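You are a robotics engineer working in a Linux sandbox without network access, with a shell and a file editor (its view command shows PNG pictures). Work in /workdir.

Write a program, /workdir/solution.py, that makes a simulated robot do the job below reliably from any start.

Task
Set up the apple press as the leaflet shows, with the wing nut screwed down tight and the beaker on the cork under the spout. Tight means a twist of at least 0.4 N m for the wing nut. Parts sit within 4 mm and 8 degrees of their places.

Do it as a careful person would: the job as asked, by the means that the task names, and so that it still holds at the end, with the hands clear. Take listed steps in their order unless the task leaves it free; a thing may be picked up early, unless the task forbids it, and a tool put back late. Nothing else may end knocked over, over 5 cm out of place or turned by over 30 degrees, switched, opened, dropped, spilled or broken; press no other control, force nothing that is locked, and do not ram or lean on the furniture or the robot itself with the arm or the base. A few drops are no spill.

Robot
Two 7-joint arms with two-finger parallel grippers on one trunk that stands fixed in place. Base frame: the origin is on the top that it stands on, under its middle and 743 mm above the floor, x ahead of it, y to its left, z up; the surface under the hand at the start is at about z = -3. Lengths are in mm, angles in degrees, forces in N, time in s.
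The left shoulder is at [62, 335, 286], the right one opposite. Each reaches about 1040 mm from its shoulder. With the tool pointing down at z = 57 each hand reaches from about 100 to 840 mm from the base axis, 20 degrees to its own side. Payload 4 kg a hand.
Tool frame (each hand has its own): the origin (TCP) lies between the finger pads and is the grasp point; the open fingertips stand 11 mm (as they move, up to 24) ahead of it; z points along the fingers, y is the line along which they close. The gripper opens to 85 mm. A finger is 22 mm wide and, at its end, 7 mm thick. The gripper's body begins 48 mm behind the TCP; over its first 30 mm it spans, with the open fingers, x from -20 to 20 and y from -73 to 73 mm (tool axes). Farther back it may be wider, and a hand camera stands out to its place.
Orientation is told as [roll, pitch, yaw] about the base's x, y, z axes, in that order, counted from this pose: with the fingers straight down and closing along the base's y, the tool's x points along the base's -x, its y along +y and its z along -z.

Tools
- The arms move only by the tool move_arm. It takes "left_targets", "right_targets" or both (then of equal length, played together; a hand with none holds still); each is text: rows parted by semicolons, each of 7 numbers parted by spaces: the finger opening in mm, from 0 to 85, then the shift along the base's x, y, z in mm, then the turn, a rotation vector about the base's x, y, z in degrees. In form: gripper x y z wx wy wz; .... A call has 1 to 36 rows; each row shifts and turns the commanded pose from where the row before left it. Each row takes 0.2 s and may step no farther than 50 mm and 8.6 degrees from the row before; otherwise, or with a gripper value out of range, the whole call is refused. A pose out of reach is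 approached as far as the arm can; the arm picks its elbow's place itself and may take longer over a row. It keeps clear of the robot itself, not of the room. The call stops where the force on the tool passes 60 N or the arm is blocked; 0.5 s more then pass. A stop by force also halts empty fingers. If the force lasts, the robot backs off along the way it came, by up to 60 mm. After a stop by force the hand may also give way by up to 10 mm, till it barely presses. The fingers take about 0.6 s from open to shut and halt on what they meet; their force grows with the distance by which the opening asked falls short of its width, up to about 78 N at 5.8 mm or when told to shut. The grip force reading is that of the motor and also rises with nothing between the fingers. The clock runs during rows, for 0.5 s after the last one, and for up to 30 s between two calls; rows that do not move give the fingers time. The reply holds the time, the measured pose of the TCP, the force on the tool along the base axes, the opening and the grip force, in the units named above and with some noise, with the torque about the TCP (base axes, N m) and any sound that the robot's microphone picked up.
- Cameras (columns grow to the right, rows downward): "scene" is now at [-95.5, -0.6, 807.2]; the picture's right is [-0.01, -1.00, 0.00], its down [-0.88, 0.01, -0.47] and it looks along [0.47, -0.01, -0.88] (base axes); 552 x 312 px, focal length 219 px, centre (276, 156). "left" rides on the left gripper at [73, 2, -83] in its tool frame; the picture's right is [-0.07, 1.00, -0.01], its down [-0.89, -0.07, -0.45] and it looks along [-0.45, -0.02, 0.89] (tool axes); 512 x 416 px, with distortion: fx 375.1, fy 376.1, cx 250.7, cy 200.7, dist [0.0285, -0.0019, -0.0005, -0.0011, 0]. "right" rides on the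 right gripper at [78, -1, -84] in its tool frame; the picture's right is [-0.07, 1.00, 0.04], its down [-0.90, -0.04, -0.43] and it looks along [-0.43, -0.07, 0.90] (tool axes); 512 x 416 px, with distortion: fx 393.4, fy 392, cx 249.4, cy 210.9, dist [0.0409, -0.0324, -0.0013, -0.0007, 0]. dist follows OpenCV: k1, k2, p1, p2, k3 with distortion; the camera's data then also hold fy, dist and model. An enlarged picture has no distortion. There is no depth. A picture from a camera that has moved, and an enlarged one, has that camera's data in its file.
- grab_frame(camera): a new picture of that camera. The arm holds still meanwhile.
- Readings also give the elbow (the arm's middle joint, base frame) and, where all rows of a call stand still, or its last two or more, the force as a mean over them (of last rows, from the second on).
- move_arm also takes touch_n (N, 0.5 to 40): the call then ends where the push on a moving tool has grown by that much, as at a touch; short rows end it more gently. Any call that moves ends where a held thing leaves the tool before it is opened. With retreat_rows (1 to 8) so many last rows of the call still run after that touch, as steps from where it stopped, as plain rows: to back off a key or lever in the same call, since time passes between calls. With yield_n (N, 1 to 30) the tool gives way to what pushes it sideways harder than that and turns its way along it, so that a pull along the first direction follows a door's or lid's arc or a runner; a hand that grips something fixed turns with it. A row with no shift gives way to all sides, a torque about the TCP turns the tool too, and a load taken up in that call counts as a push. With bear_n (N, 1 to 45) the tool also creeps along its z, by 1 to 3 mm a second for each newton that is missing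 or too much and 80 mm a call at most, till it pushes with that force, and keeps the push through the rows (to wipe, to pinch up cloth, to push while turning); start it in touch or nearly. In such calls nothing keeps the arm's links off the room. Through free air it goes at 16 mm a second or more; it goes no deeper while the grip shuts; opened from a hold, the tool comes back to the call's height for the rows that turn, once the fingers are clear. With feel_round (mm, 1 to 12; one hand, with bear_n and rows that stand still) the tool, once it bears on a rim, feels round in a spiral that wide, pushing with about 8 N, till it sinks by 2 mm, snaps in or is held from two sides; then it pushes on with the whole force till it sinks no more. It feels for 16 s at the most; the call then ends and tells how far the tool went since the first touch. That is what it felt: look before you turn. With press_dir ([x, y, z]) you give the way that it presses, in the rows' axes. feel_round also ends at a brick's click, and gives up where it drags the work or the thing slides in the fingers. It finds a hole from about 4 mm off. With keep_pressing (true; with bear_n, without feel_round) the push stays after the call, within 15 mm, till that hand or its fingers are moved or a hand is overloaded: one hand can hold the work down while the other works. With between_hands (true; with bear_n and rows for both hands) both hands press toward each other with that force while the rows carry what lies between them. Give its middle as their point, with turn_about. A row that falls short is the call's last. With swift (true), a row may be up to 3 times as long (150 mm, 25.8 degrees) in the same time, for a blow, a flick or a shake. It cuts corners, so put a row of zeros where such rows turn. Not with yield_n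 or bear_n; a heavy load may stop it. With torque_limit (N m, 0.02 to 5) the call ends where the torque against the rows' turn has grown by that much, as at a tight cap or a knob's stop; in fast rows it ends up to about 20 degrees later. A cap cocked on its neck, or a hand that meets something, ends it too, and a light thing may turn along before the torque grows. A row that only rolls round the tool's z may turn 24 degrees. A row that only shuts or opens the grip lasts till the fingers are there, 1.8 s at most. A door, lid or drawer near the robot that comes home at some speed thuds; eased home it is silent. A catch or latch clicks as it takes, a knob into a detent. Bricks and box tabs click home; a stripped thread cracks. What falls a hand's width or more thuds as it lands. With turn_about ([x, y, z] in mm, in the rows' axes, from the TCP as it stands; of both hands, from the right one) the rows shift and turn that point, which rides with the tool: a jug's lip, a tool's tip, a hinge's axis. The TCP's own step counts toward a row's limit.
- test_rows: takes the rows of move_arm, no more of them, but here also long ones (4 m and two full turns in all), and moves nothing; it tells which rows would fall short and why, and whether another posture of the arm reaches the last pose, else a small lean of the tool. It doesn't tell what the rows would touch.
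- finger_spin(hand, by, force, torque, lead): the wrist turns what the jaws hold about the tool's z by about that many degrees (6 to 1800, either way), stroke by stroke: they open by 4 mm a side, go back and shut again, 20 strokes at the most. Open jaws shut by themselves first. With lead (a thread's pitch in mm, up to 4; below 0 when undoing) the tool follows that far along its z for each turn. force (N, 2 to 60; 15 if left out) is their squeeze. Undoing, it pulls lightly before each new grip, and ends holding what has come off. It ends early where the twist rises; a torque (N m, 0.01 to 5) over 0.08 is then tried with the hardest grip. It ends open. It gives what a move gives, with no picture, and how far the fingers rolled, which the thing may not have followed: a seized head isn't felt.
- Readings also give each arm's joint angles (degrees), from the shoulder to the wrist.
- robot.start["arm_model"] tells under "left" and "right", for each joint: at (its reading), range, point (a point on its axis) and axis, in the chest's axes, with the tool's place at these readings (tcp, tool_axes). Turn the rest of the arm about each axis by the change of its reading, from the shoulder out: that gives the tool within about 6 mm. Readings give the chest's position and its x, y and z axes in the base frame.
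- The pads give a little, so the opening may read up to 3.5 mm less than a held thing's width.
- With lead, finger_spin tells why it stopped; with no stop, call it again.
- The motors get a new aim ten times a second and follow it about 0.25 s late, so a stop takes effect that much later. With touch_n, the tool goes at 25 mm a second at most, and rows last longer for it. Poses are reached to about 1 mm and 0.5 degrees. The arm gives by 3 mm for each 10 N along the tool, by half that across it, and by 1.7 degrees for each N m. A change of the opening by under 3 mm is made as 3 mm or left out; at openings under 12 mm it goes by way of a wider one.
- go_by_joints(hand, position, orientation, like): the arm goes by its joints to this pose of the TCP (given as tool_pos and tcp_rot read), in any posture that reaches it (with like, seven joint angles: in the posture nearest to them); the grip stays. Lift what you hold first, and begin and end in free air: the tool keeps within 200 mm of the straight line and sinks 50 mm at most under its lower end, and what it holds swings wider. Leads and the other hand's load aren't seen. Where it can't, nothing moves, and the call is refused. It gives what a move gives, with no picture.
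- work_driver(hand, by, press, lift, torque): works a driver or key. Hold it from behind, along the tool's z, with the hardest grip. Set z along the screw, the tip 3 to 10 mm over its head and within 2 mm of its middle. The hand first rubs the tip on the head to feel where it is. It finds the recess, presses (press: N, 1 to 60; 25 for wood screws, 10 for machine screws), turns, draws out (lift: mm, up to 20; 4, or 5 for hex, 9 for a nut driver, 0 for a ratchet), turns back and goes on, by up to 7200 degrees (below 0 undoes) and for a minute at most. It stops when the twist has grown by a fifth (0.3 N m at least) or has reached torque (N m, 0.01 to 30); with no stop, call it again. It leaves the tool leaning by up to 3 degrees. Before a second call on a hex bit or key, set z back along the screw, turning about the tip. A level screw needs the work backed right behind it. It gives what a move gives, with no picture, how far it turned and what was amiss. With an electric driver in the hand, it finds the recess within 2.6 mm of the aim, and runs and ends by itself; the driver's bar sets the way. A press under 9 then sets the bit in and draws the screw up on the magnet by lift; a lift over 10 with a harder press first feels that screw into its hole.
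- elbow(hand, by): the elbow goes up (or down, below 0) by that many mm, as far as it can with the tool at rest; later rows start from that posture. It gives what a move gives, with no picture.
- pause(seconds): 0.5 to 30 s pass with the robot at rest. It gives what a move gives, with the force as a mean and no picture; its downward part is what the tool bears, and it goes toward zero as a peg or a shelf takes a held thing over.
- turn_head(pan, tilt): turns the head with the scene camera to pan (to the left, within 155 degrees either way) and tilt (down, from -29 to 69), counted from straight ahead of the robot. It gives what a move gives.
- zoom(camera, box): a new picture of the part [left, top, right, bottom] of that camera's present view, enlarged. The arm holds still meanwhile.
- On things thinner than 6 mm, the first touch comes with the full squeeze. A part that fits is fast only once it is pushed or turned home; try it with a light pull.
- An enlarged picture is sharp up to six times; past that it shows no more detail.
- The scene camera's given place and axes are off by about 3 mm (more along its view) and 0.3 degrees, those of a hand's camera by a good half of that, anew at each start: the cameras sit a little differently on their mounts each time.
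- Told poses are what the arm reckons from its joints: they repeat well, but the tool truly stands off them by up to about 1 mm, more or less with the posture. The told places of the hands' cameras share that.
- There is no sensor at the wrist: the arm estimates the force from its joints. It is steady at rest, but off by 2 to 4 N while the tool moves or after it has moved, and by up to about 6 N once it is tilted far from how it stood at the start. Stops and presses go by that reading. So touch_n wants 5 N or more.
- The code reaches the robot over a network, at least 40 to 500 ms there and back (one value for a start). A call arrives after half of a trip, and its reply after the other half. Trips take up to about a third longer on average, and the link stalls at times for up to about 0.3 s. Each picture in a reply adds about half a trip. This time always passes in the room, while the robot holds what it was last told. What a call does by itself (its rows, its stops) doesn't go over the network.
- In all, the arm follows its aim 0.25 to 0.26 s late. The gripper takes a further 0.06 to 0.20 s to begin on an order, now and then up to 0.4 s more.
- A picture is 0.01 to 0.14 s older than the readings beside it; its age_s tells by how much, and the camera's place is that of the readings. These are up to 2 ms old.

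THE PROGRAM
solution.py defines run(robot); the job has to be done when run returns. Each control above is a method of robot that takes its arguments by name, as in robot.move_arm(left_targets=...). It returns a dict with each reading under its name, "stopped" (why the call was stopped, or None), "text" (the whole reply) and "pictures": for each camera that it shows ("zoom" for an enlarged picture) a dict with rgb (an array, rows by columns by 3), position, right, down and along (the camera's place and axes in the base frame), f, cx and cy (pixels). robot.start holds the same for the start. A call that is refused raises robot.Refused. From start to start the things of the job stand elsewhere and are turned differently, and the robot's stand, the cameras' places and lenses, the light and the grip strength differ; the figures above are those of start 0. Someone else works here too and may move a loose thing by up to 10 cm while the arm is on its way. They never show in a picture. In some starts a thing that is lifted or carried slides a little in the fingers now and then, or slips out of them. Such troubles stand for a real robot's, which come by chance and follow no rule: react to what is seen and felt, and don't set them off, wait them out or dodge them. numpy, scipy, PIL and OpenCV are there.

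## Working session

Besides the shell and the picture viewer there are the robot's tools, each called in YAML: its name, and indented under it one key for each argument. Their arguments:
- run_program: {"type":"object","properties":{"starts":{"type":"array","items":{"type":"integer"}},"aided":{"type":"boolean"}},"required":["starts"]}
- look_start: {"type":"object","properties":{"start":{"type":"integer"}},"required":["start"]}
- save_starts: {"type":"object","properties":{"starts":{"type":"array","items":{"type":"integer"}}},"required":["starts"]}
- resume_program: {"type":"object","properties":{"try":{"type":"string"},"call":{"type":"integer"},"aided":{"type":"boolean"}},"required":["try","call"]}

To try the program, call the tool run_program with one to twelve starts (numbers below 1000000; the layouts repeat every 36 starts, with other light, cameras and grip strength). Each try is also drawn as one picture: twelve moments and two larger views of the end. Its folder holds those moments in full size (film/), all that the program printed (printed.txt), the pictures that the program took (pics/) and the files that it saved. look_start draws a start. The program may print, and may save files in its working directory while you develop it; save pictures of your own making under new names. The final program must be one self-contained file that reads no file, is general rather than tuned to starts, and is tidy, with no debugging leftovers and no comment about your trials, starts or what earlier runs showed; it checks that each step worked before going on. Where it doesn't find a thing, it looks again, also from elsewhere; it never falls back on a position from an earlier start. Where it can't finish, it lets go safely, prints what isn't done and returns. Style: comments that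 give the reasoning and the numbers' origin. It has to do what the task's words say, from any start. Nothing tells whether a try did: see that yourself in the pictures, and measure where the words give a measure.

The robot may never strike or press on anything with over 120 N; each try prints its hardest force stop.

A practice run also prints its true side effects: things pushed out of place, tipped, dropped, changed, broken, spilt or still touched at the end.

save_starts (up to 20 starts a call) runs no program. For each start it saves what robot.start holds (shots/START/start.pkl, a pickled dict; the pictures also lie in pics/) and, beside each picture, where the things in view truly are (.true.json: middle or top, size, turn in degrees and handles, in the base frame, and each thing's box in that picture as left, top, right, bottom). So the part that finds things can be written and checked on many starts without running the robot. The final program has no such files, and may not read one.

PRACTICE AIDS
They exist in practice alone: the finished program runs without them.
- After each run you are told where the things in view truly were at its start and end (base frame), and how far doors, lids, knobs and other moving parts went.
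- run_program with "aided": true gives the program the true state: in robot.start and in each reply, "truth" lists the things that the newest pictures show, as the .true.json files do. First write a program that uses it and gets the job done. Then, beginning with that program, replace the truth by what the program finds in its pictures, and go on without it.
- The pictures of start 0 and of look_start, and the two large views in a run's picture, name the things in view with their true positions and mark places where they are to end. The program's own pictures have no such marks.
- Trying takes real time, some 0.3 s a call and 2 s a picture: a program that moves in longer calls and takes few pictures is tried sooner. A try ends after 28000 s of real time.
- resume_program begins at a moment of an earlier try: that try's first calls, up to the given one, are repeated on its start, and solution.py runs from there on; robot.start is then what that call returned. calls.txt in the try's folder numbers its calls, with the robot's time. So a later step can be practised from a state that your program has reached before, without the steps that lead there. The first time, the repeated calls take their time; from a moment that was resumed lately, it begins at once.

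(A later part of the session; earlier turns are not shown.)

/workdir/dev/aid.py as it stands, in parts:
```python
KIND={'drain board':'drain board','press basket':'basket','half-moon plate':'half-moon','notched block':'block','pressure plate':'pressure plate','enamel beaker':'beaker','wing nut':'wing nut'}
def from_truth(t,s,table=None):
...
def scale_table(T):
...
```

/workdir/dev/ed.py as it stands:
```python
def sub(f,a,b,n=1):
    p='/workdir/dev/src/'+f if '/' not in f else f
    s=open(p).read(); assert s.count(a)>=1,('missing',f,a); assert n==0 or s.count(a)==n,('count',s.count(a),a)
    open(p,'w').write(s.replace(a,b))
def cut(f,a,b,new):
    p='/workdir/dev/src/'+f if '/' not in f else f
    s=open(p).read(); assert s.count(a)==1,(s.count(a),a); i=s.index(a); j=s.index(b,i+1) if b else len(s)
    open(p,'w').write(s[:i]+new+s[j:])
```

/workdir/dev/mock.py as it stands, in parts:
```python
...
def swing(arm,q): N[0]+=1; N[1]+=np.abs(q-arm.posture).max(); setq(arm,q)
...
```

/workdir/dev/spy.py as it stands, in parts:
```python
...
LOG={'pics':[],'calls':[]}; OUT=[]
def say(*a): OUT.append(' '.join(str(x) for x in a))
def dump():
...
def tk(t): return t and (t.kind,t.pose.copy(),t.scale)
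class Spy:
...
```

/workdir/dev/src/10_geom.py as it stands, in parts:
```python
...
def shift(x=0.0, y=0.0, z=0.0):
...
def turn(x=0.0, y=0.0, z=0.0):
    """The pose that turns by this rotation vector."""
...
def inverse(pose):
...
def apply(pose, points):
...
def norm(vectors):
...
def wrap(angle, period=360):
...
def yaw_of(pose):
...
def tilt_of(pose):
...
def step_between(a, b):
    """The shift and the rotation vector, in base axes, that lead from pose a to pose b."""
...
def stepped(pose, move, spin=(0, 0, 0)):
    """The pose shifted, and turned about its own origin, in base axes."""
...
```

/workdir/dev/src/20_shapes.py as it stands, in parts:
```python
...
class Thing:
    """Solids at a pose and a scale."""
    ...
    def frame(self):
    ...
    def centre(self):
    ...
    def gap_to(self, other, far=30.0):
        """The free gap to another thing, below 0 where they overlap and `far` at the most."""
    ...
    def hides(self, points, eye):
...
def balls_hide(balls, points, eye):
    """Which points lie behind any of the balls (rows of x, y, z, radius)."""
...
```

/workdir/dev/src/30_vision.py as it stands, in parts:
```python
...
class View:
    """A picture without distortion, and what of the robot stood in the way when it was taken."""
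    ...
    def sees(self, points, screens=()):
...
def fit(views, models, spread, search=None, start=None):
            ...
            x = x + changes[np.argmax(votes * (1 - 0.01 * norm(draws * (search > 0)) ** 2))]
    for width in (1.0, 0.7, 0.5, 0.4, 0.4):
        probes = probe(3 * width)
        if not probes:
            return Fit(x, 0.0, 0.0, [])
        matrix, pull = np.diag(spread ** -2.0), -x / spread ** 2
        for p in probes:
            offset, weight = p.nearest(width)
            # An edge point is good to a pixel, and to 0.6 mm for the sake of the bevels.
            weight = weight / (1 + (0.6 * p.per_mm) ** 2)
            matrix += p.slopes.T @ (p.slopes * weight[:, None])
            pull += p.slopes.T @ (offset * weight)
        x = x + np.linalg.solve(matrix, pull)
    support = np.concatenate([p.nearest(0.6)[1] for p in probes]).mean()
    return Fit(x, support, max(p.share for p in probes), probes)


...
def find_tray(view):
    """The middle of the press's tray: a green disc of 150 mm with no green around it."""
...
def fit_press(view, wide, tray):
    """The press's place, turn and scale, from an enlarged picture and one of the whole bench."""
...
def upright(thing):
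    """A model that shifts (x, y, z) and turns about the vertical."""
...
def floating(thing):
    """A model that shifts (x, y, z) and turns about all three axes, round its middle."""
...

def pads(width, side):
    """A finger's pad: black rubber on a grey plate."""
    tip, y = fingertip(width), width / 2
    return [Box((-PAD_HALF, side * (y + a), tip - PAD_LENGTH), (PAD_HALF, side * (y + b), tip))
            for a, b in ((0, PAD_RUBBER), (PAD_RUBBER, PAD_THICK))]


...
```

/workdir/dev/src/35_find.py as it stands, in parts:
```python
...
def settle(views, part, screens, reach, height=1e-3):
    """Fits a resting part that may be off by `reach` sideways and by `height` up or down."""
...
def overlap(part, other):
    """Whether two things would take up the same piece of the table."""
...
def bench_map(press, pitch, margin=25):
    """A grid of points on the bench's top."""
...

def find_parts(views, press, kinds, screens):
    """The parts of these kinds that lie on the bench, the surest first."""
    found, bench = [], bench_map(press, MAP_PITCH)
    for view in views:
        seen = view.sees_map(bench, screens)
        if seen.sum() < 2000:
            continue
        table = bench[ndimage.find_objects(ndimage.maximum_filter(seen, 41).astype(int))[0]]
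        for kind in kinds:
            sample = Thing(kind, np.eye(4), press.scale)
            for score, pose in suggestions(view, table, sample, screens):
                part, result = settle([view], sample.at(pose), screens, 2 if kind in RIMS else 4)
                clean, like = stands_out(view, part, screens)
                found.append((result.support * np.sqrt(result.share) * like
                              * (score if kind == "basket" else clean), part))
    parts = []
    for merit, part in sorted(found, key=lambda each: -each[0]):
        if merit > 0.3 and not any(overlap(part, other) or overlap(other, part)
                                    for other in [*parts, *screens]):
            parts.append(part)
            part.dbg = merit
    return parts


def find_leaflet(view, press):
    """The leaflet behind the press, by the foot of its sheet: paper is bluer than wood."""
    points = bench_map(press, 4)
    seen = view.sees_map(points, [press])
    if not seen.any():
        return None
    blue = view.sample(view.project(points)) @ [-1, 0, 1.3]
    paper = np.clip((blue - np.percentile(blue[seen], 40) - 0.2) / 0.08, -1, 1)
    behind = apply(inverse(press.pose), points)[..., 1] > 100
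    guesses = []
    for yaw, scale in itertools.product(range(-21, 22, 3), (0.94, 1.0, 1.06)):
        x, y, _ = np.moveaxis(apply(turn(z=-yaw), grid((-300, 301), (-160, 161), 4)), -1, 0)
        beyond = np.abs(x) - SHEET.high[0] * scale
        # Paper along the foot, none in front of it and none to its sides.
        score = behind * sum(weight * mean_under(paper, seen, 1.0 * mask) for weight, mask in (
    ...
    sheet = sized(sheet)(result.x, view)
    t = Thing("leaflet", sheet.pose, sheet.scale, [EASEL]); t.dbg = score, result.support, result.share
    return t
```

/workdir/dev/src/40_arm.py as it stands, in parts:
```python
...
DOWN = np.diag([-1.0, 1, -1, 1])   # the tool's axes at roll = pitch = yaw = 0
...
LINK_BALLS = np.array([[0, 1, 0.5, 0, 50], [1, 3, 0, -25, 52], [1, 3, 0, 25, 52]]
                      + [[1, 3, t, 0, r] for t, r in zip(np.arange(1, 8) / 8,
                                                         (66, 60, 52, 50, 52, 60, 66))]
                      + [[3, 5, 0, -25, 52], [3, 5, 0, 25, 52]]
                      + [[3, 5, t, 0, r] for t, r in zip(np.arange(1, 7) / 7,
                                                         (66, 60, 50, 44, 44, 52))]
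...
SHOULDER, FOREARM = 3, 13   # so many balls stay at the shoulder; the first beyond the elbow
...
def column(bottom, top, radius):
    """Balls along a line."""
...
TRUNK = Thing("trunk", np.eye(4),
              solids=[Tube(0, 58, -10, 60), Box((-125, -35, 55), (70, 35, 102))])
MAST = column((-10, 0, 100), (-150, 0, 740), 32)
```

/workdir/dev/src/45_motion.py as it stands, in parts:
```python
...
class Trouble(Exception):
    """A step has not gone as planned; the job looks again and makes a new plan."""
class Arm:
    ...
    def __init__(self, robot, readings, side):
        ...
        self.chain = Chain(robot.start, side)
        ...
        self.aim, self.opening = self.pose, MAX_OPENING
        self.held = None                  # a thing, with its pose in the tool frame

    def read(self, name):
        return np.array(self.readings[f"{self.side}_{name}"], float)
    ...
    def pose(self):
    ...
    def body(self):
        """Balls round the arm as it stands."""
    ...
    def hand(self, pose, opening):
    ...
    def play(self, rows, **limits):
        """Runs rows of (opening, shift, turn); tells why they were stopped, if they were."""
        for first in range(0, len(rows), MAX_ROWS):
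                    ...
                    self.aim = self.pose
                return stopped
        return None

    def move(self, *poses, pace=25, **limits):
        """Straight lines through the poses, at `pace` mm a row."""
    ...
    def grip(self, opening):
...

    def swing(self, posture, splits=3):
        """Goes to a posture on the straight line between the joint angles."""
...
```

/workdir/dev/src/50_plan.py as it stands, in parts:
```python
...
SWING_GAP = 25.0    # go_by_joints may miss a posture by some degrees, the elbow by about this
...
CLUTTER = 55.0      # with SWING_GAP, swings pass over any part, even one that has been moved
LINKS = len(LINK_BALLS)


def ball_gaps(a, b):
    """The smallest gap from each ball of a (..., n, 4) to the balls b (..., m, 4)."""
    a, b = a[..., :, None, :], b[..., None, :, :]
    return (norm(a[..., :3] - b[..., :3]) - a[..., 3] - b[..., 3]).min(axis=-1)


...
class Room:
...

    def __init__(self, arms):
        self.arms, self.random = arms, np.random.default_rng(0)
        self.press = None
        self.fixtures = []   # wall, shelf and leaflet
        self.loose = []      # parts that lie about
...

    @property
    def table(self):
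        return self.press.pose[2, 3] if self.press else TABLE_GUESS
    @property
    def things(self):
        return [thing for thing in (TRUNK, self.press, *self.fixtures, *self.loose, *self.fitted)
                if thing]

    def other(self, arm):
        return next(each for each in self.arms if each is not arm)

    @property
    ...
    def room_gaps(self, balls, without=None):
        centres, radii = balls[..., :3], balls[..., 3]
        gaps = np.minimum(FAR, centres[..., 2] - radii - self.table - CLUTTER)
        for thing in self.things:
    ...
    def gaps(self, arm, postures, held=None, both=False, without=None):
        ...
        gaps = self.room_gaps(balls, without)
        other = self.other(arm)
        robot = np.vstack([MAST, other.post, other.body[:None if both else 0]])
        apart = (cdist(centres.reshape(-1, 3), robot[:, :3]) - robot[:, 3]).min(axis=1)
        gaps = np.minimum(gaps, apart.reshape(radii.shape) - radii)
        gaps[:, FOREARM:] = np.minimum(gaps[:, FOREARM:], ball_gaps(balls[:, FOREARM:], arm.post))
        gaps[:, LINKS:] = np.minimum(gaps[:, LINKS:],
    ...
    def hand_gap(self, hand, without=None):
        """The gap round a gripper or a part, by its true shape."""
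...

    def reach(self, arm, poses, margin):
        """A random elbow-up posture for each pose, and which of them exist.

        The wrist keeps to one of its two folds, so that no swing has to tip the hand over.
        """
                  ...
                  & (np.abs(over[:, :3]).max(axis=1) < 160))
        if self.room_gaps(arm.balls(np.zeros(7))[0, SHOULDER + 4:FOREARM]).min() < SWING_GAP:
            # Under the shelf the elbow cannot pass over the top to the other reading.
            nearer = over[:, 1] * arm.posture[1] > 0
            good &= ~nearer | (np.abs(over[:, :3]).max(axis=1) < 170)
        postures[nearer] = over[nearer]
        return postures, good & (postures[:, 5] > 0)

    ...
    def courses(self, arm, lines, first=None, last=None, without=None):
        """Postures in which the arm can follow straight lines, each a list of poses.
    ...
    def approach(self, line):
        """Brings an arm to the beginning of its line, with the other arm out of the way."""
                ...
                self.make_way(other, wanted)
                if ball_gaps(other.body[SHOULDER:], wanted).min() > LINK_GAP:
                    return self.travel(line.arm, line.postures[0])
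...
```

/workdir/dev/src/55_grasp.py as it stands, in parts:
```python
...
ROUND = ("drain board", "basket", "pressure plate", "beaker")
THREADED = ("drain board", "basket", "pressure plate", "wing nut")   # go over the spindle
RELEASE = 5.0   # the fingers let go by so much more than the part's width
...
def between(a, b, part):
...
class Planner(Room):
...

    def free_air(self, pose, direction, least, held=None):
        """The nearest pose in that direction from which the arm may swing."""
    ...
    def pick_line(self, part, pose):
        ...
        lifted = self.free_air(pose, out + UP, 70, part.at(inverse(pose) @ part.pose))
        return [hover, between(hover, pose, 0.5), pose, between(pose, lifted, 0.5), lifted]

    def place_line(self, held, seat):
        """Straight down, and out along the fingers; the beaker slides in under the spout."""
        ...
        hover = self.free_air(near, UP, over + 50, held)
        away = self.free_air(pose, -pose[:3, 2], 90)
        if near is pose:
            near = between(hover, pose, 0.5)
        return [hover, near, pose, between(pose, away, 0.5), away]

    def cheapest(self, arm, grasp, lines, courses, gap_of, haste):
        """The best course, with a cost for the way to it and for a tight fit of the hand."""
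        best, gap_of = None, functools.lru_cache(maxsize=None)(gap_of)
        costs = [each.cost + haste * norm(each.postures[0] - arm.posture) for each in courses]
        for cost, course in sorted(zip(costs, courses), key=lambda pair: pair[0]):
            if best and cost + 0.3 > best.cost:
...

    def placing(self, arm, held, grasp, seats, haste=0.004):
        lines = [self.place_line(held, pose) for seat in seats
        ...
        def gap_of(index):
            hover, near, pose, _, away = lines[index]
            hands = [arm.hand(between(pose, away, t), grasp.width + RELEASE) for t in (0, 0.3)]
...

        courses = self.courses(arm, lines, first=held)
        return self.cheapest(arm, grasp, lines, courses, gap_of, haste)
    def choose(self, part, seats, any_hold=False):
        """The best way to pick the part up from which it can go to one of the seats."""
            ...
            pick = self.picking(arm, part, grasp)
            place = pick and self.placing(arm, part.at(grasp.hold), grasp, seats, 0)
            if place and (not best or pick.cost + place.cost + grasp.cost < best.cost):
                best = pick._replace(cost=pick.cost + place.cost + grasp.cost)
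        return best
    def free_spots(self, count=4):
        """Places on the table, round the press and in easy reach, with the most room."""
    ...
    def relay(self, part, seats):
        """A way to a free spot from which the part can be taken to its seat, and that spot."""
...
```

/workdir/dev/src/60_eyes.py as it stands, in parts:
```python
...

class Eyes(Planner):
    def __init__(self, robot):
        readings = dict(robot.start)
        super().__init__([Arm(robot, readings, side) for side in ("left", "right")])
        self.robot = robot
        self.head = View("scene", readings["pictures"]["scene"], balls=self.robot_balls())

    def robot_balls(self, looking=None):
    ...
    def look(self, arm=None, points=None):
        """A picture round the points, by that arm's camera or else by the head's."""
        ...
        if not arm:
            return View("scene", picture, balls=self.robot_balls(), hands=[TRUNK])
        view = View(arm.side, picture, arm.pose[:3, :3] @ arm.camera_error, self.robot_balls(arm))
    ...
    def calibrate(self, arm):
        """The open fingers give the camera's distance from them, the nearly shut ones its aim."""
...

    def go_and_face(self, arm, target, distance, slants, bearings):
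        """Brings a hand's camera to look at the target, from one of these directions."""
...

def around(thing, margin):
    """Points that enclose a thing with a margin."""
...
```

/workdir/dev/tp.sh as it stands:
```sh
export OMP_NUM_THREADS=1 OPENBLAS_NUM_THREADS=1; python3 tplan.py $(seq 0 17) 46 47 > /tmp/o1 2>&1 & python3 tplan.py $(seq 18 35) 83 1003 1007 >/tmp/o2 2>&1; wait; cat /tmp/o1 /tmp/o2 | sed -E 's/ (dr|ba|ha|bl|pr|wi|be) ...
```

```bash
cd /workdir/dev && python3 - <<'E'
from ed import *
sub('50_plan.py','return postures, good & (postures[:, 5] > 0)','return postures, good & (postures[:, 5] > 0) & (np.abs(postures[:, 0] - postures[:, 2]) < 190)')
sub('50_plan.py',"so that no swing has to tip the hand over.","so that no swing has to tip the hand over, and\n        the arm to one turn about the vertical, so that none has to go round the back.")
cut('55_grasp.py','    def free_air','        return [hover, between(hover','''    def free_air(self, pose, direction, least, held=None, bends=()):
        """The nearest pose in that direction from which the arm may swing.

        Beside a post or the leaflet the direction may bend sideways by one of `bends`.
        """
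        balls = np.vstack([HAND_BALLS, held.balls]) if held else HAND_BALLS
        aside = np.array([np.zeros(3), *(bend * turn(z=yaw)[:3, 0]
                                         for bend in bends for yaw in range(0, 360, 45))])
        moves = (direction + aside)[:, None] * np.arange(15, 400, 15)[:, None]
        centres = apply(pose, balls[:, :3]) + moves[:, :, None]
        balls = np.concatenate([centres, 0 * centres[..., :1] + balls[:, 3:]], axis=-1)
        gaps = np.minimum(self.room_gaps(balls), ball_gaps(balls, self.posts)).min(axis=-1)
        # A way on which the gap narrows again leads past something.
        narrows = np.maximum(np.minimum(gaps[:, :-1], SWING_GAP) - gaps[:, 1:], 0).cumsum(axis=1)
        moves, short = moves[:, 1:], np.maximum(SWING_GAP + 5 - gaps[:, 1:], 0)
        cost = (norm(moves) + 1e4 * (norm(moves) < least) + 150 * norm(aside)[:, None]
                + 50 * short + 10 * narrows)
        return stepped(pose, moves.reshape(-1, 3)[cost.argmin()])

    def pick_line(self, part, pose):
        """In along the fingers, where the camera keeps the part in view, and up."""
        bends = (0.45, 0.9) * int(part.pose[2, 3] < self.table + 30)
        hover = self.free_air(pose, -pose[:3, 2], 89, bends=bends)
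        lifted = self.free_air(pose, UP, 70, part.at(inverse(pose) @ part.pose), bends)
''')
sub('55_grasp.py','-pose[:3, 2], 90)','-pose[:3, 2], 89)')
sub('50_plan.py','''    """The smallest gap from each ball of a (..., n, 4) to the balls b (..., m, 4)."""
''','''    """The smallest gap from each ball of a (..., n, 4) to the balls b (m, 4) or (..., m, 4)."""
    if b.ndim == 2:
        apart = cdist(a[..., :3].reshape(-1, 3), b[:, :3]) - b[:, 3]
        return apart.min(axis=1).reshape(a.shape[:-1]) - a[..., 3]
''')
cut('50_plan.py','''        centres, radii = balls[..., :3], balls[..., 3]
        gaps = self.room_gaps(balls, without)''','        gaps[:, FOREARM:] =','''        other = self.other(arm)
        robot = np.vstack([MAST, other.post, other.body[:None if both else 0]])
        gaps = np.minimum(self.room_gaps(balls, without), ball_gaps(balls, robot))
''')
E
bash tp.sh
```

```text
0 R1.1/2 43 10;1 R0.7/2 46 12;2 bl2.5 50 12;3 R1.6/4 46 10;4 33 10;5 50 10;6 40 8;7 **block the arms cannot pass each other [ 254. -352.]** R0.8/4 R0.4/1 40 15;8 44 11;9 42 8;10 dr2.0 34 13;11 **drain board the arms cannot pass each other [340. 266.]** R6.0/10 41 23;12 R0.4/1 44 10;13 46 11;14 46 10;15 38 13;16 bl2.5 41 8;17 wi3.0 44 9;46 dr2.0 33 12;47 R6.0/12 **block the arms cannot pass each other [924.  32.]** 40 26;18 R0.4/1 48 10;19 R1.9/6 46 12;20 R0.4/2 42 9;21 41 8;22 40 9;23 35 8;24 47 10;25 42 9;26 **block the arms cannot pass each other [ 351. -409.]** R0.7/2 39 10;27 39 9;28 42 10;29 R0.4/2 38 11;30 R1.4/2 40 10;31 R1.7/8 R1.8/4 R0.7/2 66 28;32 R0.7/1 49 11;33 34 10;34 41 7;35 R0.4/2 42 10;83 R6.0/10 45 22;1003 R1.7/9 R2.6/3 R0.7/1 63 26;1007 R0.4/2 39 13;
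```

```bash
cd /workdir/dev && export OMP_NUM_THREADS=1 OPENBLAS_NUM_THREADS=1; python3 t6.py 7 26 > /tmp/o1 2>&1 & python3 t6.py 11 47 >/tmp/o2 2>&1; wait; cat /tmp/o1 /tmp/o2 | grep '^ ' | cut -c1-190 | uniq -w 30 | head -16
```

```text
  mw right -1.0 3 [ 72 -24  95 101  24  77  38] 120
  mw right 12.0 3 [ 28 -42  73  86  42 103 -74] 120
  mw left 8.0 4 [-91 -15 -85  81 -15  99 -46] 43
   right approach True nodes 137 it 599 cut [ 14 116] gaps [38. 33.] [33 16] [38. 33.] [ 10  70  -2  47 -79  31  98] [145  80  79  98 -19  47 -80] other [382 325 262]
```

```bash
cd /workdir/dev && python3 - <<'E'
from ed import *
sub('50_plan.py','other.body[SHOULDER:], wanted','other.body[SHOULDER + 2:], wanted')
cut('50_plan.py','        self.press = None\n','    @property\n    def table','''        self.press = self.leaflet = None
        self.loose = []      # parts that lie about
        self.fitted = []     # parts that are in their places
        self.setbacks = 0    # at the present step; each one makes the next plan more random
        self.feet = [Thing("foot", shift(*arm.chain.foot), solids=[FOOT_PLATE]) for arm in arms]

''')
cut('50_plan.py','    def things','    def other','''    def things(self):
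        if not self.press:
            return [TRUNK]
        return [TRUNK, *self.feet, self.press, WALLS.at(self.press.pose),
                self.leaflet or BACK_STRIP.at(self.press.pose), *self.loose, *self.fitted]

''')
sub('50_plan.py','LINKS = len(LINK_BALLS)\n','''LINKS = len(LINK_BALLS)
WALLS = Thing("walls", np.eye(4), solids=SURROUNDINGS)
# Till the leaflet has been found, the arms keep out of all the space where it can stand.
BACK_STRIP = Thing("leaflet", np.eye(4), solids=[Box((-675, 200, 0), (715, 500, 290))])
''')
sub('40_arm.py','MAST = column((-10, 0, 100), (-150, 0, 740), 32)\n','MAST = column((-10, 0, 100), (-150, 0, 740), 32)\nFOOT_PLATE = Box((-50, -50, -12), (50, 50, 4))   # under each arm\n')
sub('55_grasp.py','costs = [each.cost + haste * norm(each.postures[0] - arm.posture) for each in courses]','''costs = [each.cost + haste * norm(each.postures[0] - arm.posture)
                 + self.setbacks * self.random.random() for each in courses]''')
sub('55_grasp.py','''            if place and (not best or pick.cost + place.cost + grasp.cost < best.cost):
                best = pick._replace(cost=pick.cost + place.cost + grasp.cost)''','''            if place:
                cost = pick.cost + place.cost + grasp.cost + self.setbacks * self.random.random()
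                if not best or cost < best.cost:
                    best = pick._replace(cost=cost)''')
sub('55_grasp.py','''        return [hover, near, pose, between(pose, away, 0.5), away]''','''        if held.kind == "wing nut" and over:   # leaves room for a stroke of half a turn
            turned = [seat @ turn(z=-yaw) @ inverse(held.pose) for yaw in range(35, 211, 35)]
            return [hover, near, pose, *turned, self.free_air(turned[-1], UP, 89)]
        return [hover, near, pose, between(pose, away, 0.5), away]''')
sub('55_grasp.py','def placing(self, arm, held, grasp, seats, haste=0.004):','def placing(self, arm, held, grasp, seats, haste=0.0, slack=0.0):')
sub('55_grasp.py','grasp, seats, 0)','grasp, seats)')
cut('55_grasp.py','            hover, near, pose, _, away = lines','        courses = self.courses(arm, lines, first','''            _, near, pose, *onward = lines[index]
            hands = [arm.hand(each, grasp.width + RELEASE)
                     for each in (pose, between(pose, onward[0], 0.5), *onward[1:-1])]
            hands += [arm.hand(between(pose, near, t), grasp.width) for t in (0.4, 1)]
            return (min(self.hand_gap(hand) for hand in hands) + slack) / 3

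''')
sub('30_vision.py','''            # An edge point is good to a pixel, and to 0.6 mm for the sake of the bevels.
            weight = weight / (1 + (0.6 * p.per_mm) ** 2)''','''            # An edge point is good to a pixel, and to 0.6 mm for the sake of the bevels; as
            # neighbours err alike, all of them count as 30 at the most.
            weight = weight / (1 + (0.6 * p.per_mm) ** 2) * min(1, 30 / p.count)''')
sub('30_vision.py','def pads(width','''def gripped(held):
    """A model that shifts (x, y, z) in the tool frame and turns about the pads' ends."""
    pivot = shift(z=15)
    return lambda x, view: held.at(view.tool @ shift(*x[:3]) @ pivot @ turn(*x[3:])
                                   @ inverse(pivot) @ held.pose)


def pads(width''')
sub('35_find.py','def find_parts(views, press, kinds, screens):','def find_parts(views, press, kinds, screens, least):')
sub('35_find.py','merit > 0.3 and not any(overlap(part, other) or overlap(other, part)\n','merit > least and not any(overlap(part, other) or overlap(other, part)\n ')
sub('35_find.py','            part.dbg = merit\n','')
cut('35_find.py','    t = Thing("leaflet", sheet.pose',None,'''    sure = score > 0.55 and result.support > 0.65 and result.share > 0.55
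    return Thing("leaflet", sheet.pose, sheet.scale, [EASEL]) if sure else None
''')
sub('45_motion.py','''        self.held = None                  # a thing, with its pose in the tool frame
''','''        self.held = self.grasp = None     # a thing, with its pose in the tool frame
''')
sub('45_motion.py','''                return stopped
        return None''','''                if not limits or "left the tool" in stopped:
                    raise Trouble(f"the {self.side} arm was stopped: {stopped}")
                return True
        return False''')
sub('45_motion.py',"tells why they were stopped, if they were.","tells whether one of the limits ended them.")
cut('60_eyes.py','    def go_and_face','def around','''    def face(self, arm, target, distance, slants, bearings):
        """Brings a hand's camera to look at the target, from one of these directions."""
        lines, screens = [], [TRUNK, self.press] if target[2] < 50 else []
        for slant, bearing in itertools.product(slants, bearings):
            # The target comes 6 degrees above the picture's middle, clear of the fingers.
            eye = (shift(*target) @ turn(z=bearing) @ turn(y=slant) @ shift(z=distance)
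                   @ DOWN @ turn(z=-90) @ turn(x=-6))
            sight = target[None], eye[:3, 3]
            if not any([balls_hide(self.posts, *sight), *(each.hides(*sight) for each in screens)]):
                lines.append([eye @ inverse(arm.mount)] * 2)
        line = self.cheapest(arm, None, lines, self.courses(arm, lines), lambda index: 1, 0.01)
        with contextlib.suppress(NoWay):
            if line:
                self.approach(line)
                return True
        return False

    def handiest(self, target):
        """The arms, first the one that has the target at an easy distance and room to move."""
        return sorted(self.arms, key=lambda arm: (self.cramped(arm),
                                                  abs(norm(target - arm.chain.foot) - 480)))

    def survey(self):
        """The bench in four enlarged pictures by the head's camera, which overlap."""
        points = bench_map(self.press, 20, 80)
        rows, columns = np.array(points.shape[:2]) // 2 + 3
        return [self.look(None, points[::a][:rows, ::b][:, :columns].reshape(-1, 3))
                for a, b in itertools.product((1, -1), repeat=2)]

    def get_bearings(self):
        """Finds the press, with it the bench, and then what stands and lies on the bench."""
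        for arm in (None, *self.arms):
            wide = self.look(arm)
            tray = find_tray(wide)
            if tray is not None:
                close = self.look(arm, tray + Box((-160, -160, -80), (160, 160, 80)).corners)
                self.press, result = fit_press(close, wide, tray)
                if result.support > 0.45:
                    break
        else:
            for arm in self.arms:   # upward is the one way that is surely free
                arm.move(stepped(arm.aim, 30 * UP, (0, 0, self.random.uniform(-20, 20))))
            raise Trouble("the press was not found")
        self.leaflet, views = find_leaflet(wide, self.press), self.survey()
        self.measure_press()
        if not arm:
            # Where the head's camera sees the press now tells how far that camera is off.
            self.head_error[:2] = -fit([close], [(upright(self.press), ())], (5, 5, 1e-3, 1)).x[:2]
            for view in views:
                view.pose[:3, 3] = self.head.eye + self.head_error
        self.find_leaflet(wide)
        self.note(views, 0.4)

    def measure_press(self):
        """Views from three sides give the press's size and height, which one view confounds."""
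        press, views, target = self.press, [], apply(self.press.frame, (15, 0, 110))
        arm, bearings = self.handiest(target)[self.setbacks % 2], np.arange(0, 360, 15)
        while len(views) < 3 and self.face(arm, target, 340, [28], bearings):
            views.append(self.look(arm, around(press, 12)))
            x, y, _ = views[-1].eye - target
            bearings = bearings[np.abs(wrap(bearings - np.degrees(np.arctan2(y, x)))) > 100]

        def place(x, view):
            # It grows about the tray, whose place is the best known.
            pose = stepped(press.pose, x[:3] - UP * TRAY_RIM * x[4] / 100, (0, 0, x[3]))
            return press.at(pose, press.scale * (1 + x[4] / 100))

        result = fit(views, [(place, ())], (8, 8, 8, 2, 3), (5, 5, 6, 1, 1.5))
        result = fit(views, [(place, ())], (8, 8, 8, 2, 3), (1.5, 1.5, 2, 0.5, 0.7), result.x)
        if len(views) < 2 or result.support < 0.5:
            raise Trouble("the press could not be measured")
        self.press = place(result.x, None)

    def find_leaflet(self, view):
        """Where the arms hide it from the head, a hand looks along the back of the bench."""
        self.leaflet = find_leaflet(view, self.press) or find_leaflet(self.look(), self.press)
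        for x, distance in ((350, 600), (250, 700), (-300, 600), (450, 520)):
            target = apply(self.press.pose, (x, 230, 90))
            for arm in self.handiest(target):
                if not self.leaflet and self.face(arm, target, distance, (35, 50),
                                                  yaw_of(self.press.pose) - np.arange(45, 136, 15)):
                    self.leaflet = find_leaflet(self.look(arm), self.press)
                    break

    def missing(self):
        """The kinds of which not all parts are accounted for."""
        known = [part.kind for part in self.loose + self.fitted]
        return [kind for kind, count in KIT.items() if known.count(kind) < count]

    def note(self, views, least, doubted=()):
        for part in find_parts(views, self.press, self.missing(), self.things, least):
            if part.kind in self.missing() and not any(
                    part.kind == other.kind and apart(part, other) < 6 for other in doubted):
                self.loose.append(part)

    def search(self, kinds, rounds):
        """Looks for missing parts with the head, and with a hand where least has been seen."""
        points = bench_map(self.press, 40, 100).reshape(-1, 3) + 10 * UP
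        free = np.min([thing.distance(points) for thing in self.things], axis=0) > 15
        last = [part for part in self.gone if part.kind in kinds][-1:]
        chance = free * sum(np.exp(-(norm(points - thing.centre) / reach) ** 2) / reach
                            for thing, reach in zip([self.press, *last], (400, 130)))
        for k in range(rounds):
            if not set(kinds) & set(self.missing()):
                return
            views = [] if k % 3 else self.survey()
            if k:
                near = cdist(points, points) < 110
                best = np.argmax(chance * (near @ chance))
                for arm in self.handiest(points[best]):
                    if self.face(arm, points[best], 420, (12, 30), range(0, 360, 30)):
                        views.append(self.look(arm))
                        break
                chance[near[best]] *= 0.4
            # A doubtful find is worth a closer look once nothing better turns up.
            self.note(views, max(0.4 - 0.02 * k, 0.25), self.gone * (k < 3))
            for view in views:
                chance[view.sees(points, self.things)] *= 0.3


def apart(a, b):
    """How far the edges of two things of a kind are from one another."""
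    return cdist(a.points[::7], b.points).min(axis=1).max()


''')
sub('60_eyes.py','''        self.head = View("scene", readings["pictures"]["scene"], balls=self.robot_balls())
''','''        self.head, self.head_error = View("scene", readings["pictures"]["scene"]), np.zeros(3)
        self.gone = []   # parts, at the places where they then were not
''')
sub('60_eyes.py','View("scene", picture, balls=self.robot_balls(), hands=[TRUNK])','View("scene", picture, self.head_error, self.robot_balls(), [TRUNK])')
sub('60_eyes.py','------\n\n\nclass Eyes','''------

KIT = {"drain board": 1, "basket": 1, "half-moon": 2, "block": 4, "pressure plate": 1,
       "wing nut": 1, "beaker": 1}


class Eyes''')
sub('50_plan.py','''        if self.room_gaps(arm.balls(np.zeros(7))[0, SHOULDER + 4:FOREARM]).min() < SWING_GAP:
            # Under the shelf the elbow cannot pass over the top to the other reading.
''','''        if self.cramped(arm):   # the way to the other reading leads over the top
''')
sub('50_plan.py','    def reach(','''    def cramped(self, arm):
        """Whether the arm stands so near the shelf that its elbow cannot point straight up."""
        return self.room_gaps(arm.balls(np.zeros(7))[0, SHOULDER + 4:FOREARM]).min() < SWING_GAP

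    def reach(''')
E
cat > src/70_job.py <<'E'


# --------------------------------------------------------------------------------------
# Taking a part up and putting it down.
# --------------------------------------------------------------------------------------

TOUCH = 8.0   # N; twice what the force reading is off by while the tool moves


class Hands(Eyes):
    def besides(self, part):
        return [thing for thing in self.things if thing is not part]

    def forget(self, part):
        self.loose.remove(part)
        self.gone.append(part)

    def take(self, part, line):
        """Picks a part up. Someone may move it till the last moment, so the hand looks twice."""
        arm, grasp, (hover, _, pose, _, lifted) = line.arm, line.grasp, line.poses
        self.approach(line)
        arm.grip(grasp.wide)
        screens, views, seen = self.besides(part), [], part
        try:
            for reach in (6, 2):
                views.append(self.look(arm, around(seen, 8 + 2 * reach)))
                seen, result = settle(views[-1:], seen, screens, reach, 1)
                if result.support < 0.5 or result.share < 0.15:
                    self.forget(part)
                    raise Trouble(f"the {part.kind} is not where it was")
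                if len(views) > 1:
                    seen, result = settle(views, seen, screens, 1, 1)
                pose = seen.pose @ inverse(part.pose) @ line.poses[2]
                self.loose[self.loose.index(part)], line = seen, line._replace(poses=[0, 0, pose])
                part = seen
                if self.hand_gap(arm.hand(pose, grasp.wide), part) < -1.5:
                    raise Trouble(f"there is no room for the fingers beside the {part.kind}")
                way = [between(pose, hover, 0.7), stepped(pose, 4 * UP)] if len(views) < 2 else []
                if way and arm.move(*way, pace=5, touch_n=TOUCH) and norm(step_between(arm.pose, pose)[0]) > 10:
                    self.forget(part)
                    raise Trouble(f"the hand met something on its way to the {part.kind}")
            self.close_on(arm, part, grasp, pose)
        except Trouble:
            arm.grip(grasp.wide)
            arm.move(hover, pace=12)
            raise
        self.loose.remove(part)
        arm.held, arm.grasp = part.at(grasp.hold), grasp
        self.carry(arm, stepped(arm.aim, 12 * UP),
                   stepped(arm.aim, lifted[:3, 3] - planned[:3, 3]))

E
cat > src/70_job.py <<'E'


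# --------------------------------------------------------------------------------------
# Taking a part up and putting it down.
# --------------------------------------------------------------------------------------

TOUCH = 8.0   # N; twice what the force reading is off by while the tool moves


class Hands(Eyes):
    def forget(self, part, why):
        self.loose.remove(part)
        self.gone.append(part)
        raise Trouble(why)

    def locate(self, arm, part, views, reach):
        """Adds a view of a loose part and corrects its pose; two views also give its height."""
        screens = [thing for thing in self.things if thing is not part]
        views.append(self.look(arm, around(part, 8 + 2 * reach)))
        seen, result = settle(views[-1:], part, screens, reach, 0.7)
        if result.support < 0.5 or result.share < 0.15:
            self.forget(part, f"the {part.kind} is not where it was")
        part.pose = settle(views, seen, screens, 1, 0.7)[0].pose if views[1:] else seen.pose

    def take(self, part, line):
        """Picks a part up. It may be moved till the last moment, so the hand looks twice."""
        arm, grasp, (hover, _, pose, _, lifted) = line.arm, line.grasp, line.poses
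        on_part, lift, views = inverse(part.pose) @ pose, step_between(pose, lifted)[0], []
        self.approach(line)
        arm.way_out = [hover]
        arm.grip(grasp.wide)
        self.locate(arm, part, views, 6)
        pose = part.pose @ on_part
        if self.hand_gap(arm.hand(pose, grasp.wide), part) < -1:
            raise Trouble(f"there is no room for the fingers beside the {part.kind}")
        if arm.move(between(pose, hover, 0.7), stepped(pose, 5 * UP), pace=5, touch_n=TOUCH):
            self.forget(part, f"the hand met something on its way to the {part.kind}")
        self.locate(arm, part, views, 2)
        pose = part.pose @ on_part
        if part.kind == "basket":
            # Only 16 mm of its wall stand above the pulp, so the finger feels for the pulp.
            arm.grip(grasp.width + 8)
            pose = stepped(pose, -5 * UP)
        if arm.move(pose, pace=2, touch_n=TOUCH - 2):
            arm.move(stepped(arm.aim, 1.5 * UP))
        arm.grip(grasp.width + RELEASE)
        arm.grip(0)
        # The basket's wall lies aslant between the pads, which makes its width less sure.
        if abs(arm.width - grasp.width) > (6 if part.kind == "basket" else 3.5):
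            arm.grip(grasp.wide)
            self.forget(part, f"the fingers missed the {part.kind}")
        self.loose.remove(part)
        arm.held, arm.grasp = part.at(grasp.hold), grasp
        arm.way_out = [stepped(arm.aim, lift)]
        arm.move(stepped(arm.aim, 12 * UP), *arm.way_out, pace=12)
        arm.way_out = []

    def check_hold(self, arm, view=None):
        """Measures how the part sits in the fingers, where it may have slid or turned."""
        held = arm.held
        view = view or self.look(arm, around(held.at(arm.pose @ held.pose), 20))
        spread = (2, 1, 2, 4, 3, 4) if held.kind == "basket" else (2, 0.4, 2, 0.5, 3, 0.5)
        result = fit([view], [(gripped(held), self.things)], spread)
        if result.support < 0.65:
            wider = fit([view], [(gripped(held), self.things)], 3 * np.array(spread))
            result = wider if wider.support > result.support + 0.05 else result
        arm.held = held.at(inverse(view.tool) @ gripped(held)(result.x, view).pose)
        if result.support < 0.45:
            raise Trouble(f"the {held.kind} has shifted in the fingers")

    def bring(self, arm, seats):
        """Carries the held part to above one of the seats, and returns that seat."""
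        self.check_hold(arm)
        for _ in range(4):
            planned = arm.held
            # The hold is known to about 2 mm, so the hand may seem to graze by that much.
            line = self.placing(arm, planned, arm.grasp, seats, 0.004, 2)
            with contextlib.suppress(NoWay):
                if line:
                    self.approach(line)
                    self.check_hold(arm)
                    if apart(planned, arm.held) < 6:
                        return line.poses[2] @ planned.pose
        raise Trouble(f"the {arm.held.kind} cannot be put there as it is held")

    def line_up(self, arm, seat):
        """The seat, shifted as far as the parts that carry it are, seen beside the held part.

        One picture of both is free of the errors of the arm and of the camera's place.
        """
        part = arm.held.at(seat)
        below = [thing for thing in self.fitted if thing.pose[2, 3] < seat[2, 3] - 8
                 and thing.gap_to(part) < 1]
        view = self.look(arm, np.vstack([around(thing, 12) for thing in [part, *below]]))
        self.check_hold(arm, view)
        offsets = []
        for thing in below:
            screens = [arm.held.at(view.tool @ arm.held.pose),
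                       *(other for other in self.things if other is not thing)]
            seen, result = settle([view], thing, screens, 1.2, 0.5)
            seen = seen if result.support > 0.6 and result.share > 0.2 else thing
            offsets.append(apply(inverse(seat) @ seen.pose @ inverse(thing.seat), seat[:3, 3]))
        x, y, _ = np.mean(offsets, axis=0)
        # A block's notches fix it only lengthwise.
        return seat @ shift(x, y * (part.kind != "block"))

    def lower(self, arm, seat, slack, offsets=()):
        """Lowers the held part till it bears; if that is too early, tries a little to the side."""
        for x, y in [(0, 0), *offsets]:
            pose = seat @ shift(x, y) @ inverse(arm.held.pose)
            height = arm.aim[2, 3] - pose[2, 3]
            arm.move(stepped(pose, height * UP), stepped(pose, -4 * UP), pace=3, touch_n=TOUCH)
            if arm.pose[2, 3] - pose[2, 3] < slack:
                return
            arm.move(stepped(arm.aim, 5 * UP))
            self.check_hold(arm)
        raise Trouble(f"the {arm.held.kind} does not go down to its place")

    def put(self, arm, seats, fitting):
        """Puts the held part on one of the seats and lets go; returns it as it should lie."""
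        seat, kind = self.bring(arm, seats), arm.held.kind
        hover, near, pose, *_ = self.place_line(arm.held, seat)
        arm.way_out = [hover]
        arm.move(hover)
        if not fitting:
            self.lower(arm, seat, 8)
        elif kind == "beaker":
            # It has 7 mm under the spout, and goes in with half of that under its foot.
            arm.way_out = [near, hover]
            if arm.move(near, stepped(pose, 3 * UP), pace=4, touch_n=TOUCH):
                raise Trouble("the beaker met something on its way under the spout")
            self.lower(arm, seat, 4)
        elif kind in THREADED:
            # The basket is caught 11 mm too high if it stands on the drain board's hub.
            self.lower(arm, seat, 6, ring(2, 5) + ring(4, 6))
        else:
            # The basket's rim is 16 mm above a half-moon's seat; notches are 4 mm deep.
            arm.move(stepped(pose, (12 if kind == "block" else 24) * UP), pace=5, touch_n=TOUCH)
            offsets = ([(x, 0) for x in (1.5, -1.5, 3, -3)] if kind == "block"
                       else [(0, -1.5), (1.5, -1), (-1.5, -1), (0, 1.5), (0, -3)])
            self.lower(arm, self.line_up(arm, seat), 2.5 if kind == "block" else 4, offsets)
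        part = arm.held.at(seat)
        self.let_go(arm)
        return part

    def let_go(self, arm):
        arm.held = None
        arm.grip(max(arm.width, arm.grasp.width) + RELEASE)
        arm.way_out = [self.free_air(arm.aim, -arm.aim[:3, 2], 89)]
        arm.back_out()

    def inspect(self, arm, part):
        """How a part lies that should lie so, or None if it is not to be seen there."""
        screens = [thing for thing in self.things if thing is not part]
        view = self.look(arm, around(part, 15))
        spin = 1e-3 if part.kind in ROUND else 2
        result = fit([view], [(floating(part), screens)], (2, 2, 1.5, 1.5, 1.5, spin))
        return floating(part)(result.x, view) if result.support > 0.5 else None


def ring(radius, count):
    return [radius * turn(z=yaw)[:2, 0] for yaw in np.arange(count) * 360 / count]
E
cat > src/80_run.py <<'E'


# --------------------------------------------------------------------------------------
# The job.
# --------------------------------------------------------------------------------------

# The leaflet's steps: a part and its seats (x, y, z, yaw) in the press's frame. Each height
# is the sum of the parts below, less 4 mm for each layer of notches.
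LEAFLET = [("drain board", [(0, 0, TRAY_FLOOR, 0)]),
           ("basket", [(0, 0, 90, 0)]),
           ("half-moon", [(0, 0, 144, 0), (0, 0, 144, 180)]),
           ("block", [(24, 0, 164, 90), (-24, 0, 164, 90)]),
           ("block", [(0, 24, 180, 0), (0, -24, 180, 0)]),
           ("pressure plate", [(0, 0, 200, 0)]),
           ("wing nut", [(0, 0, 220, 0)]),
           ("beaker", [(CORK_X, 0, CORK_TOP, 0)])]
PATIENCE = 12   # setbacks at one step


class Job(Hands):
    def seat(self, x, y, z, yaw):
        return self.press.pose @ shift(*np.multiply((x, y, z), self.press.scale)) @ turn(z=yaw)

    def fetch(self, kind, seats):
        """Picks up a part of this kind so that it can go to one of the seats; returns the arm."""
        for _ in range(3):
            if not any(part.kind == kind for part in self.loose):
                self.search([kind], 12)
            # A part that lies amiss on the press comes first, as it is in the others' way.
            parts = sorted((part for part in self.loose if part.kind == kind),
                           key=lambda part: norm((part.centre - self.press.centre)[:2]))
            for part in parts:
                line = self.choose(part, seats)
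                if line:
                    self.take(part, line)
                    return line.arm
            # Out of a corner, a part is first brought to a free spot.
            for part in parts:
                line, spot = self.relay(part, seats)
                if line:
                    self.take(part, line)
                    self.loose.append(self.put(line.arm, [spot], fitting=False))
                    break
            else:
                break
        raise Trouble(f"no {kind} was found within reach")

    def fit_part(self, kind, seats):
        arm = self.fetch(kind, seats)
        if kind == "wing nut":
            return self.screw_on(arm, seats)
        wanted = self.put(arm, seats, fitting=True)
        part = self.inspect(arm, wanted) or wanted
        part.seat = wanted.pose
        self.fitted.append(part)
        del seats[np.argmin([norm(part.at(seat).centre - wanted.centre) for seat in seats])]

    def recover(self):
        """After a setback: both hands back in free air, and empty."""
        for arm in self.arms:
            if arm.held:
                arm.grip(0)
                if arm.width < 2:
                    self.gone.append(arm.held.at(arm.pose @ arm.held.pose))
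                    arm.held = None
            arm.back_out()
            if arm.held:
                self.loose.append(self.put(arm, self.free_spots(), fitting=False))

    def persist(self, step, *arguments):
        for self.setbacks in range(PATIENCE):
            try:
                self.recover()
                return step(*arguments)
            except Trouble as trouble:
                print(f"Trying again, as {trouble}.")
        raise Trouble("the step failed too often")

    def work(self):
        for arm in self.arms:
            self.calibrate(arm)
        self.persist(self.get_bearings)
        self.persist(self.search, KIT, 5)
        for kind, places in LEAFLET:
            seats = [self.seat(*place) for place in places]
            while seats:
                self.persist(self.fit_part, kind, seats)
E
python3 - <<'E'
import sys; sys.path.insert(0,'/workdir/dev')
from ed import *
sub('45_motion.py','''    def swing(''','''    def back_out(self):
        way, self.way_out = self.way_out, []
        if way:
            self.move(*way, pace=12)

    def swing(''')
sub('45_motion.py','''pose in the tool frame
''','''pose in the tool frame
        self.way_out = []                 # poses that lead back to free air
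''')
E
cat > dbg.py <<'E'

def print(*a): say('!!',*a)
def tru(J,p):
    c=[from_truth(t,TS[0]) for t in J.robot.truth or [] if KIND.get(t['name'])==p.kind]; T=[t for t in J.robot.truth or [] if KIND.get(t['name'])==p.kind]
    if not c: return ''
    k=int(np.argmin([norm(x.centre-p.centre) for x in c])); t=c[k]
    return 'err %s yaw %.0f tilt %s/%.0f'%(np.r_[(p.centre-t.centre)[:2],p.centre[2]-T[k]['centre'][2]],0 if p.kind in ROUND else wrap(yaw_of(p.pose)-yaw_of(t.pose),180),T[k].get('tilt'),tilt_of(p.pose))
TS=[1]; LAST=[None]
_fit=fit
def fit(*a,**k): LAST[0]=_fit(*a,**k); return LAST[0]
def lf(): return 'x %s sup %.2f sh %.2f'%LAST[0][:3]
def hook(name,after=None,before=None):
    f=getattr(Job,name)
    def g(J,*a,**k):
        if before: before(J,*a)
        r=f(J,*a,**k)
        if after: after(J,r,*a)
        return r
    setattr(Job,name,g)
def state(J): return dict(press=tk(J.press),leaflet=tk(J.leaflet),loose=[tk(t) for t in J.loose],fitted=[(tk(t),t.seat) for t in J.fitted],err=[a.camera_error for a in J.arms],head=J.head_error,held=[(tk(a.held),a.grasp and tuple(a.grasp),a.aim,a.opening) for a in J.arms])
def mark(J,*a): LOG.setdefault('state',{})[len(LOG['calls'])]=state(J); say('@',len(LOG['calls']),*a)
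hook('get_bearings',lambda J,r:say('>press',J.press.pose[:3,3],round(yaw_of(J.press.pose),1),round(J.press.scale,3),'true',TS,'head',J.head_error,'leaflet',J.leaflet and J.leaflet.pose[:2,3],'missing',J.missing()))
hook('search',lambda J,r,*a:say('>search',J.missing(),[(p.kind[:2],*p.centre[:2].astype(int).tolist()) for p in J.loose]))
hook('fit_part',None,lambda J,k,s:mark(J,'====',k))
hook('take',None,lambda J,p,L:say('>take',p.kind,p.centre,L.arm.side,'g%.1f c%.1f'%(L.grasp.cost,L.cost),'w%.1f'%L.grasp.width,'lean %.0f'%(180-tilt_of(L.poses[2]))))
hook('locate',lambda J,r,a,p,*_:say('>locate',lf(),tru(J,p)))
hook('check_hold',lambda J,r,a,*_:say('>hold',lf(),tru(J,a.held.at(a.pose@a.held.pose))))
hook('line_up',lambda J,r,a,s:say('>lineup',(inverse(s)@r)[:2,3],lf()))
hook('lower',lambda J,r,a,s,*_:say('>short %.1f'%(a.pose[2,3]-(s@inverse(a.held.pose))[2,3])))
hook('inspect',lambda J,r,a,p:say('>inspect',lf(),r and tru(J,r),'| seat',tru(J,p)))
def run(robot):
    robot=Spy(robot)
    if robot.truth: TS[:]=[round(x,3) for x in scale_table(robot.truth)]
    try: Job(robot).work()
    except Exception: say(traceback.format_exc())
    say('cpu',time.process_time()); dump()
E
cat > x3.py <<'E'
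def screw_on(J,arm,seats):
    seat=J.bring(arm,seats); mark(J,'NUT'); raise KeyError
Job.screw_on=screw_on
E
./build.sh aid.py spy.py dbg.py x3.py
```

```text
(no output)
```

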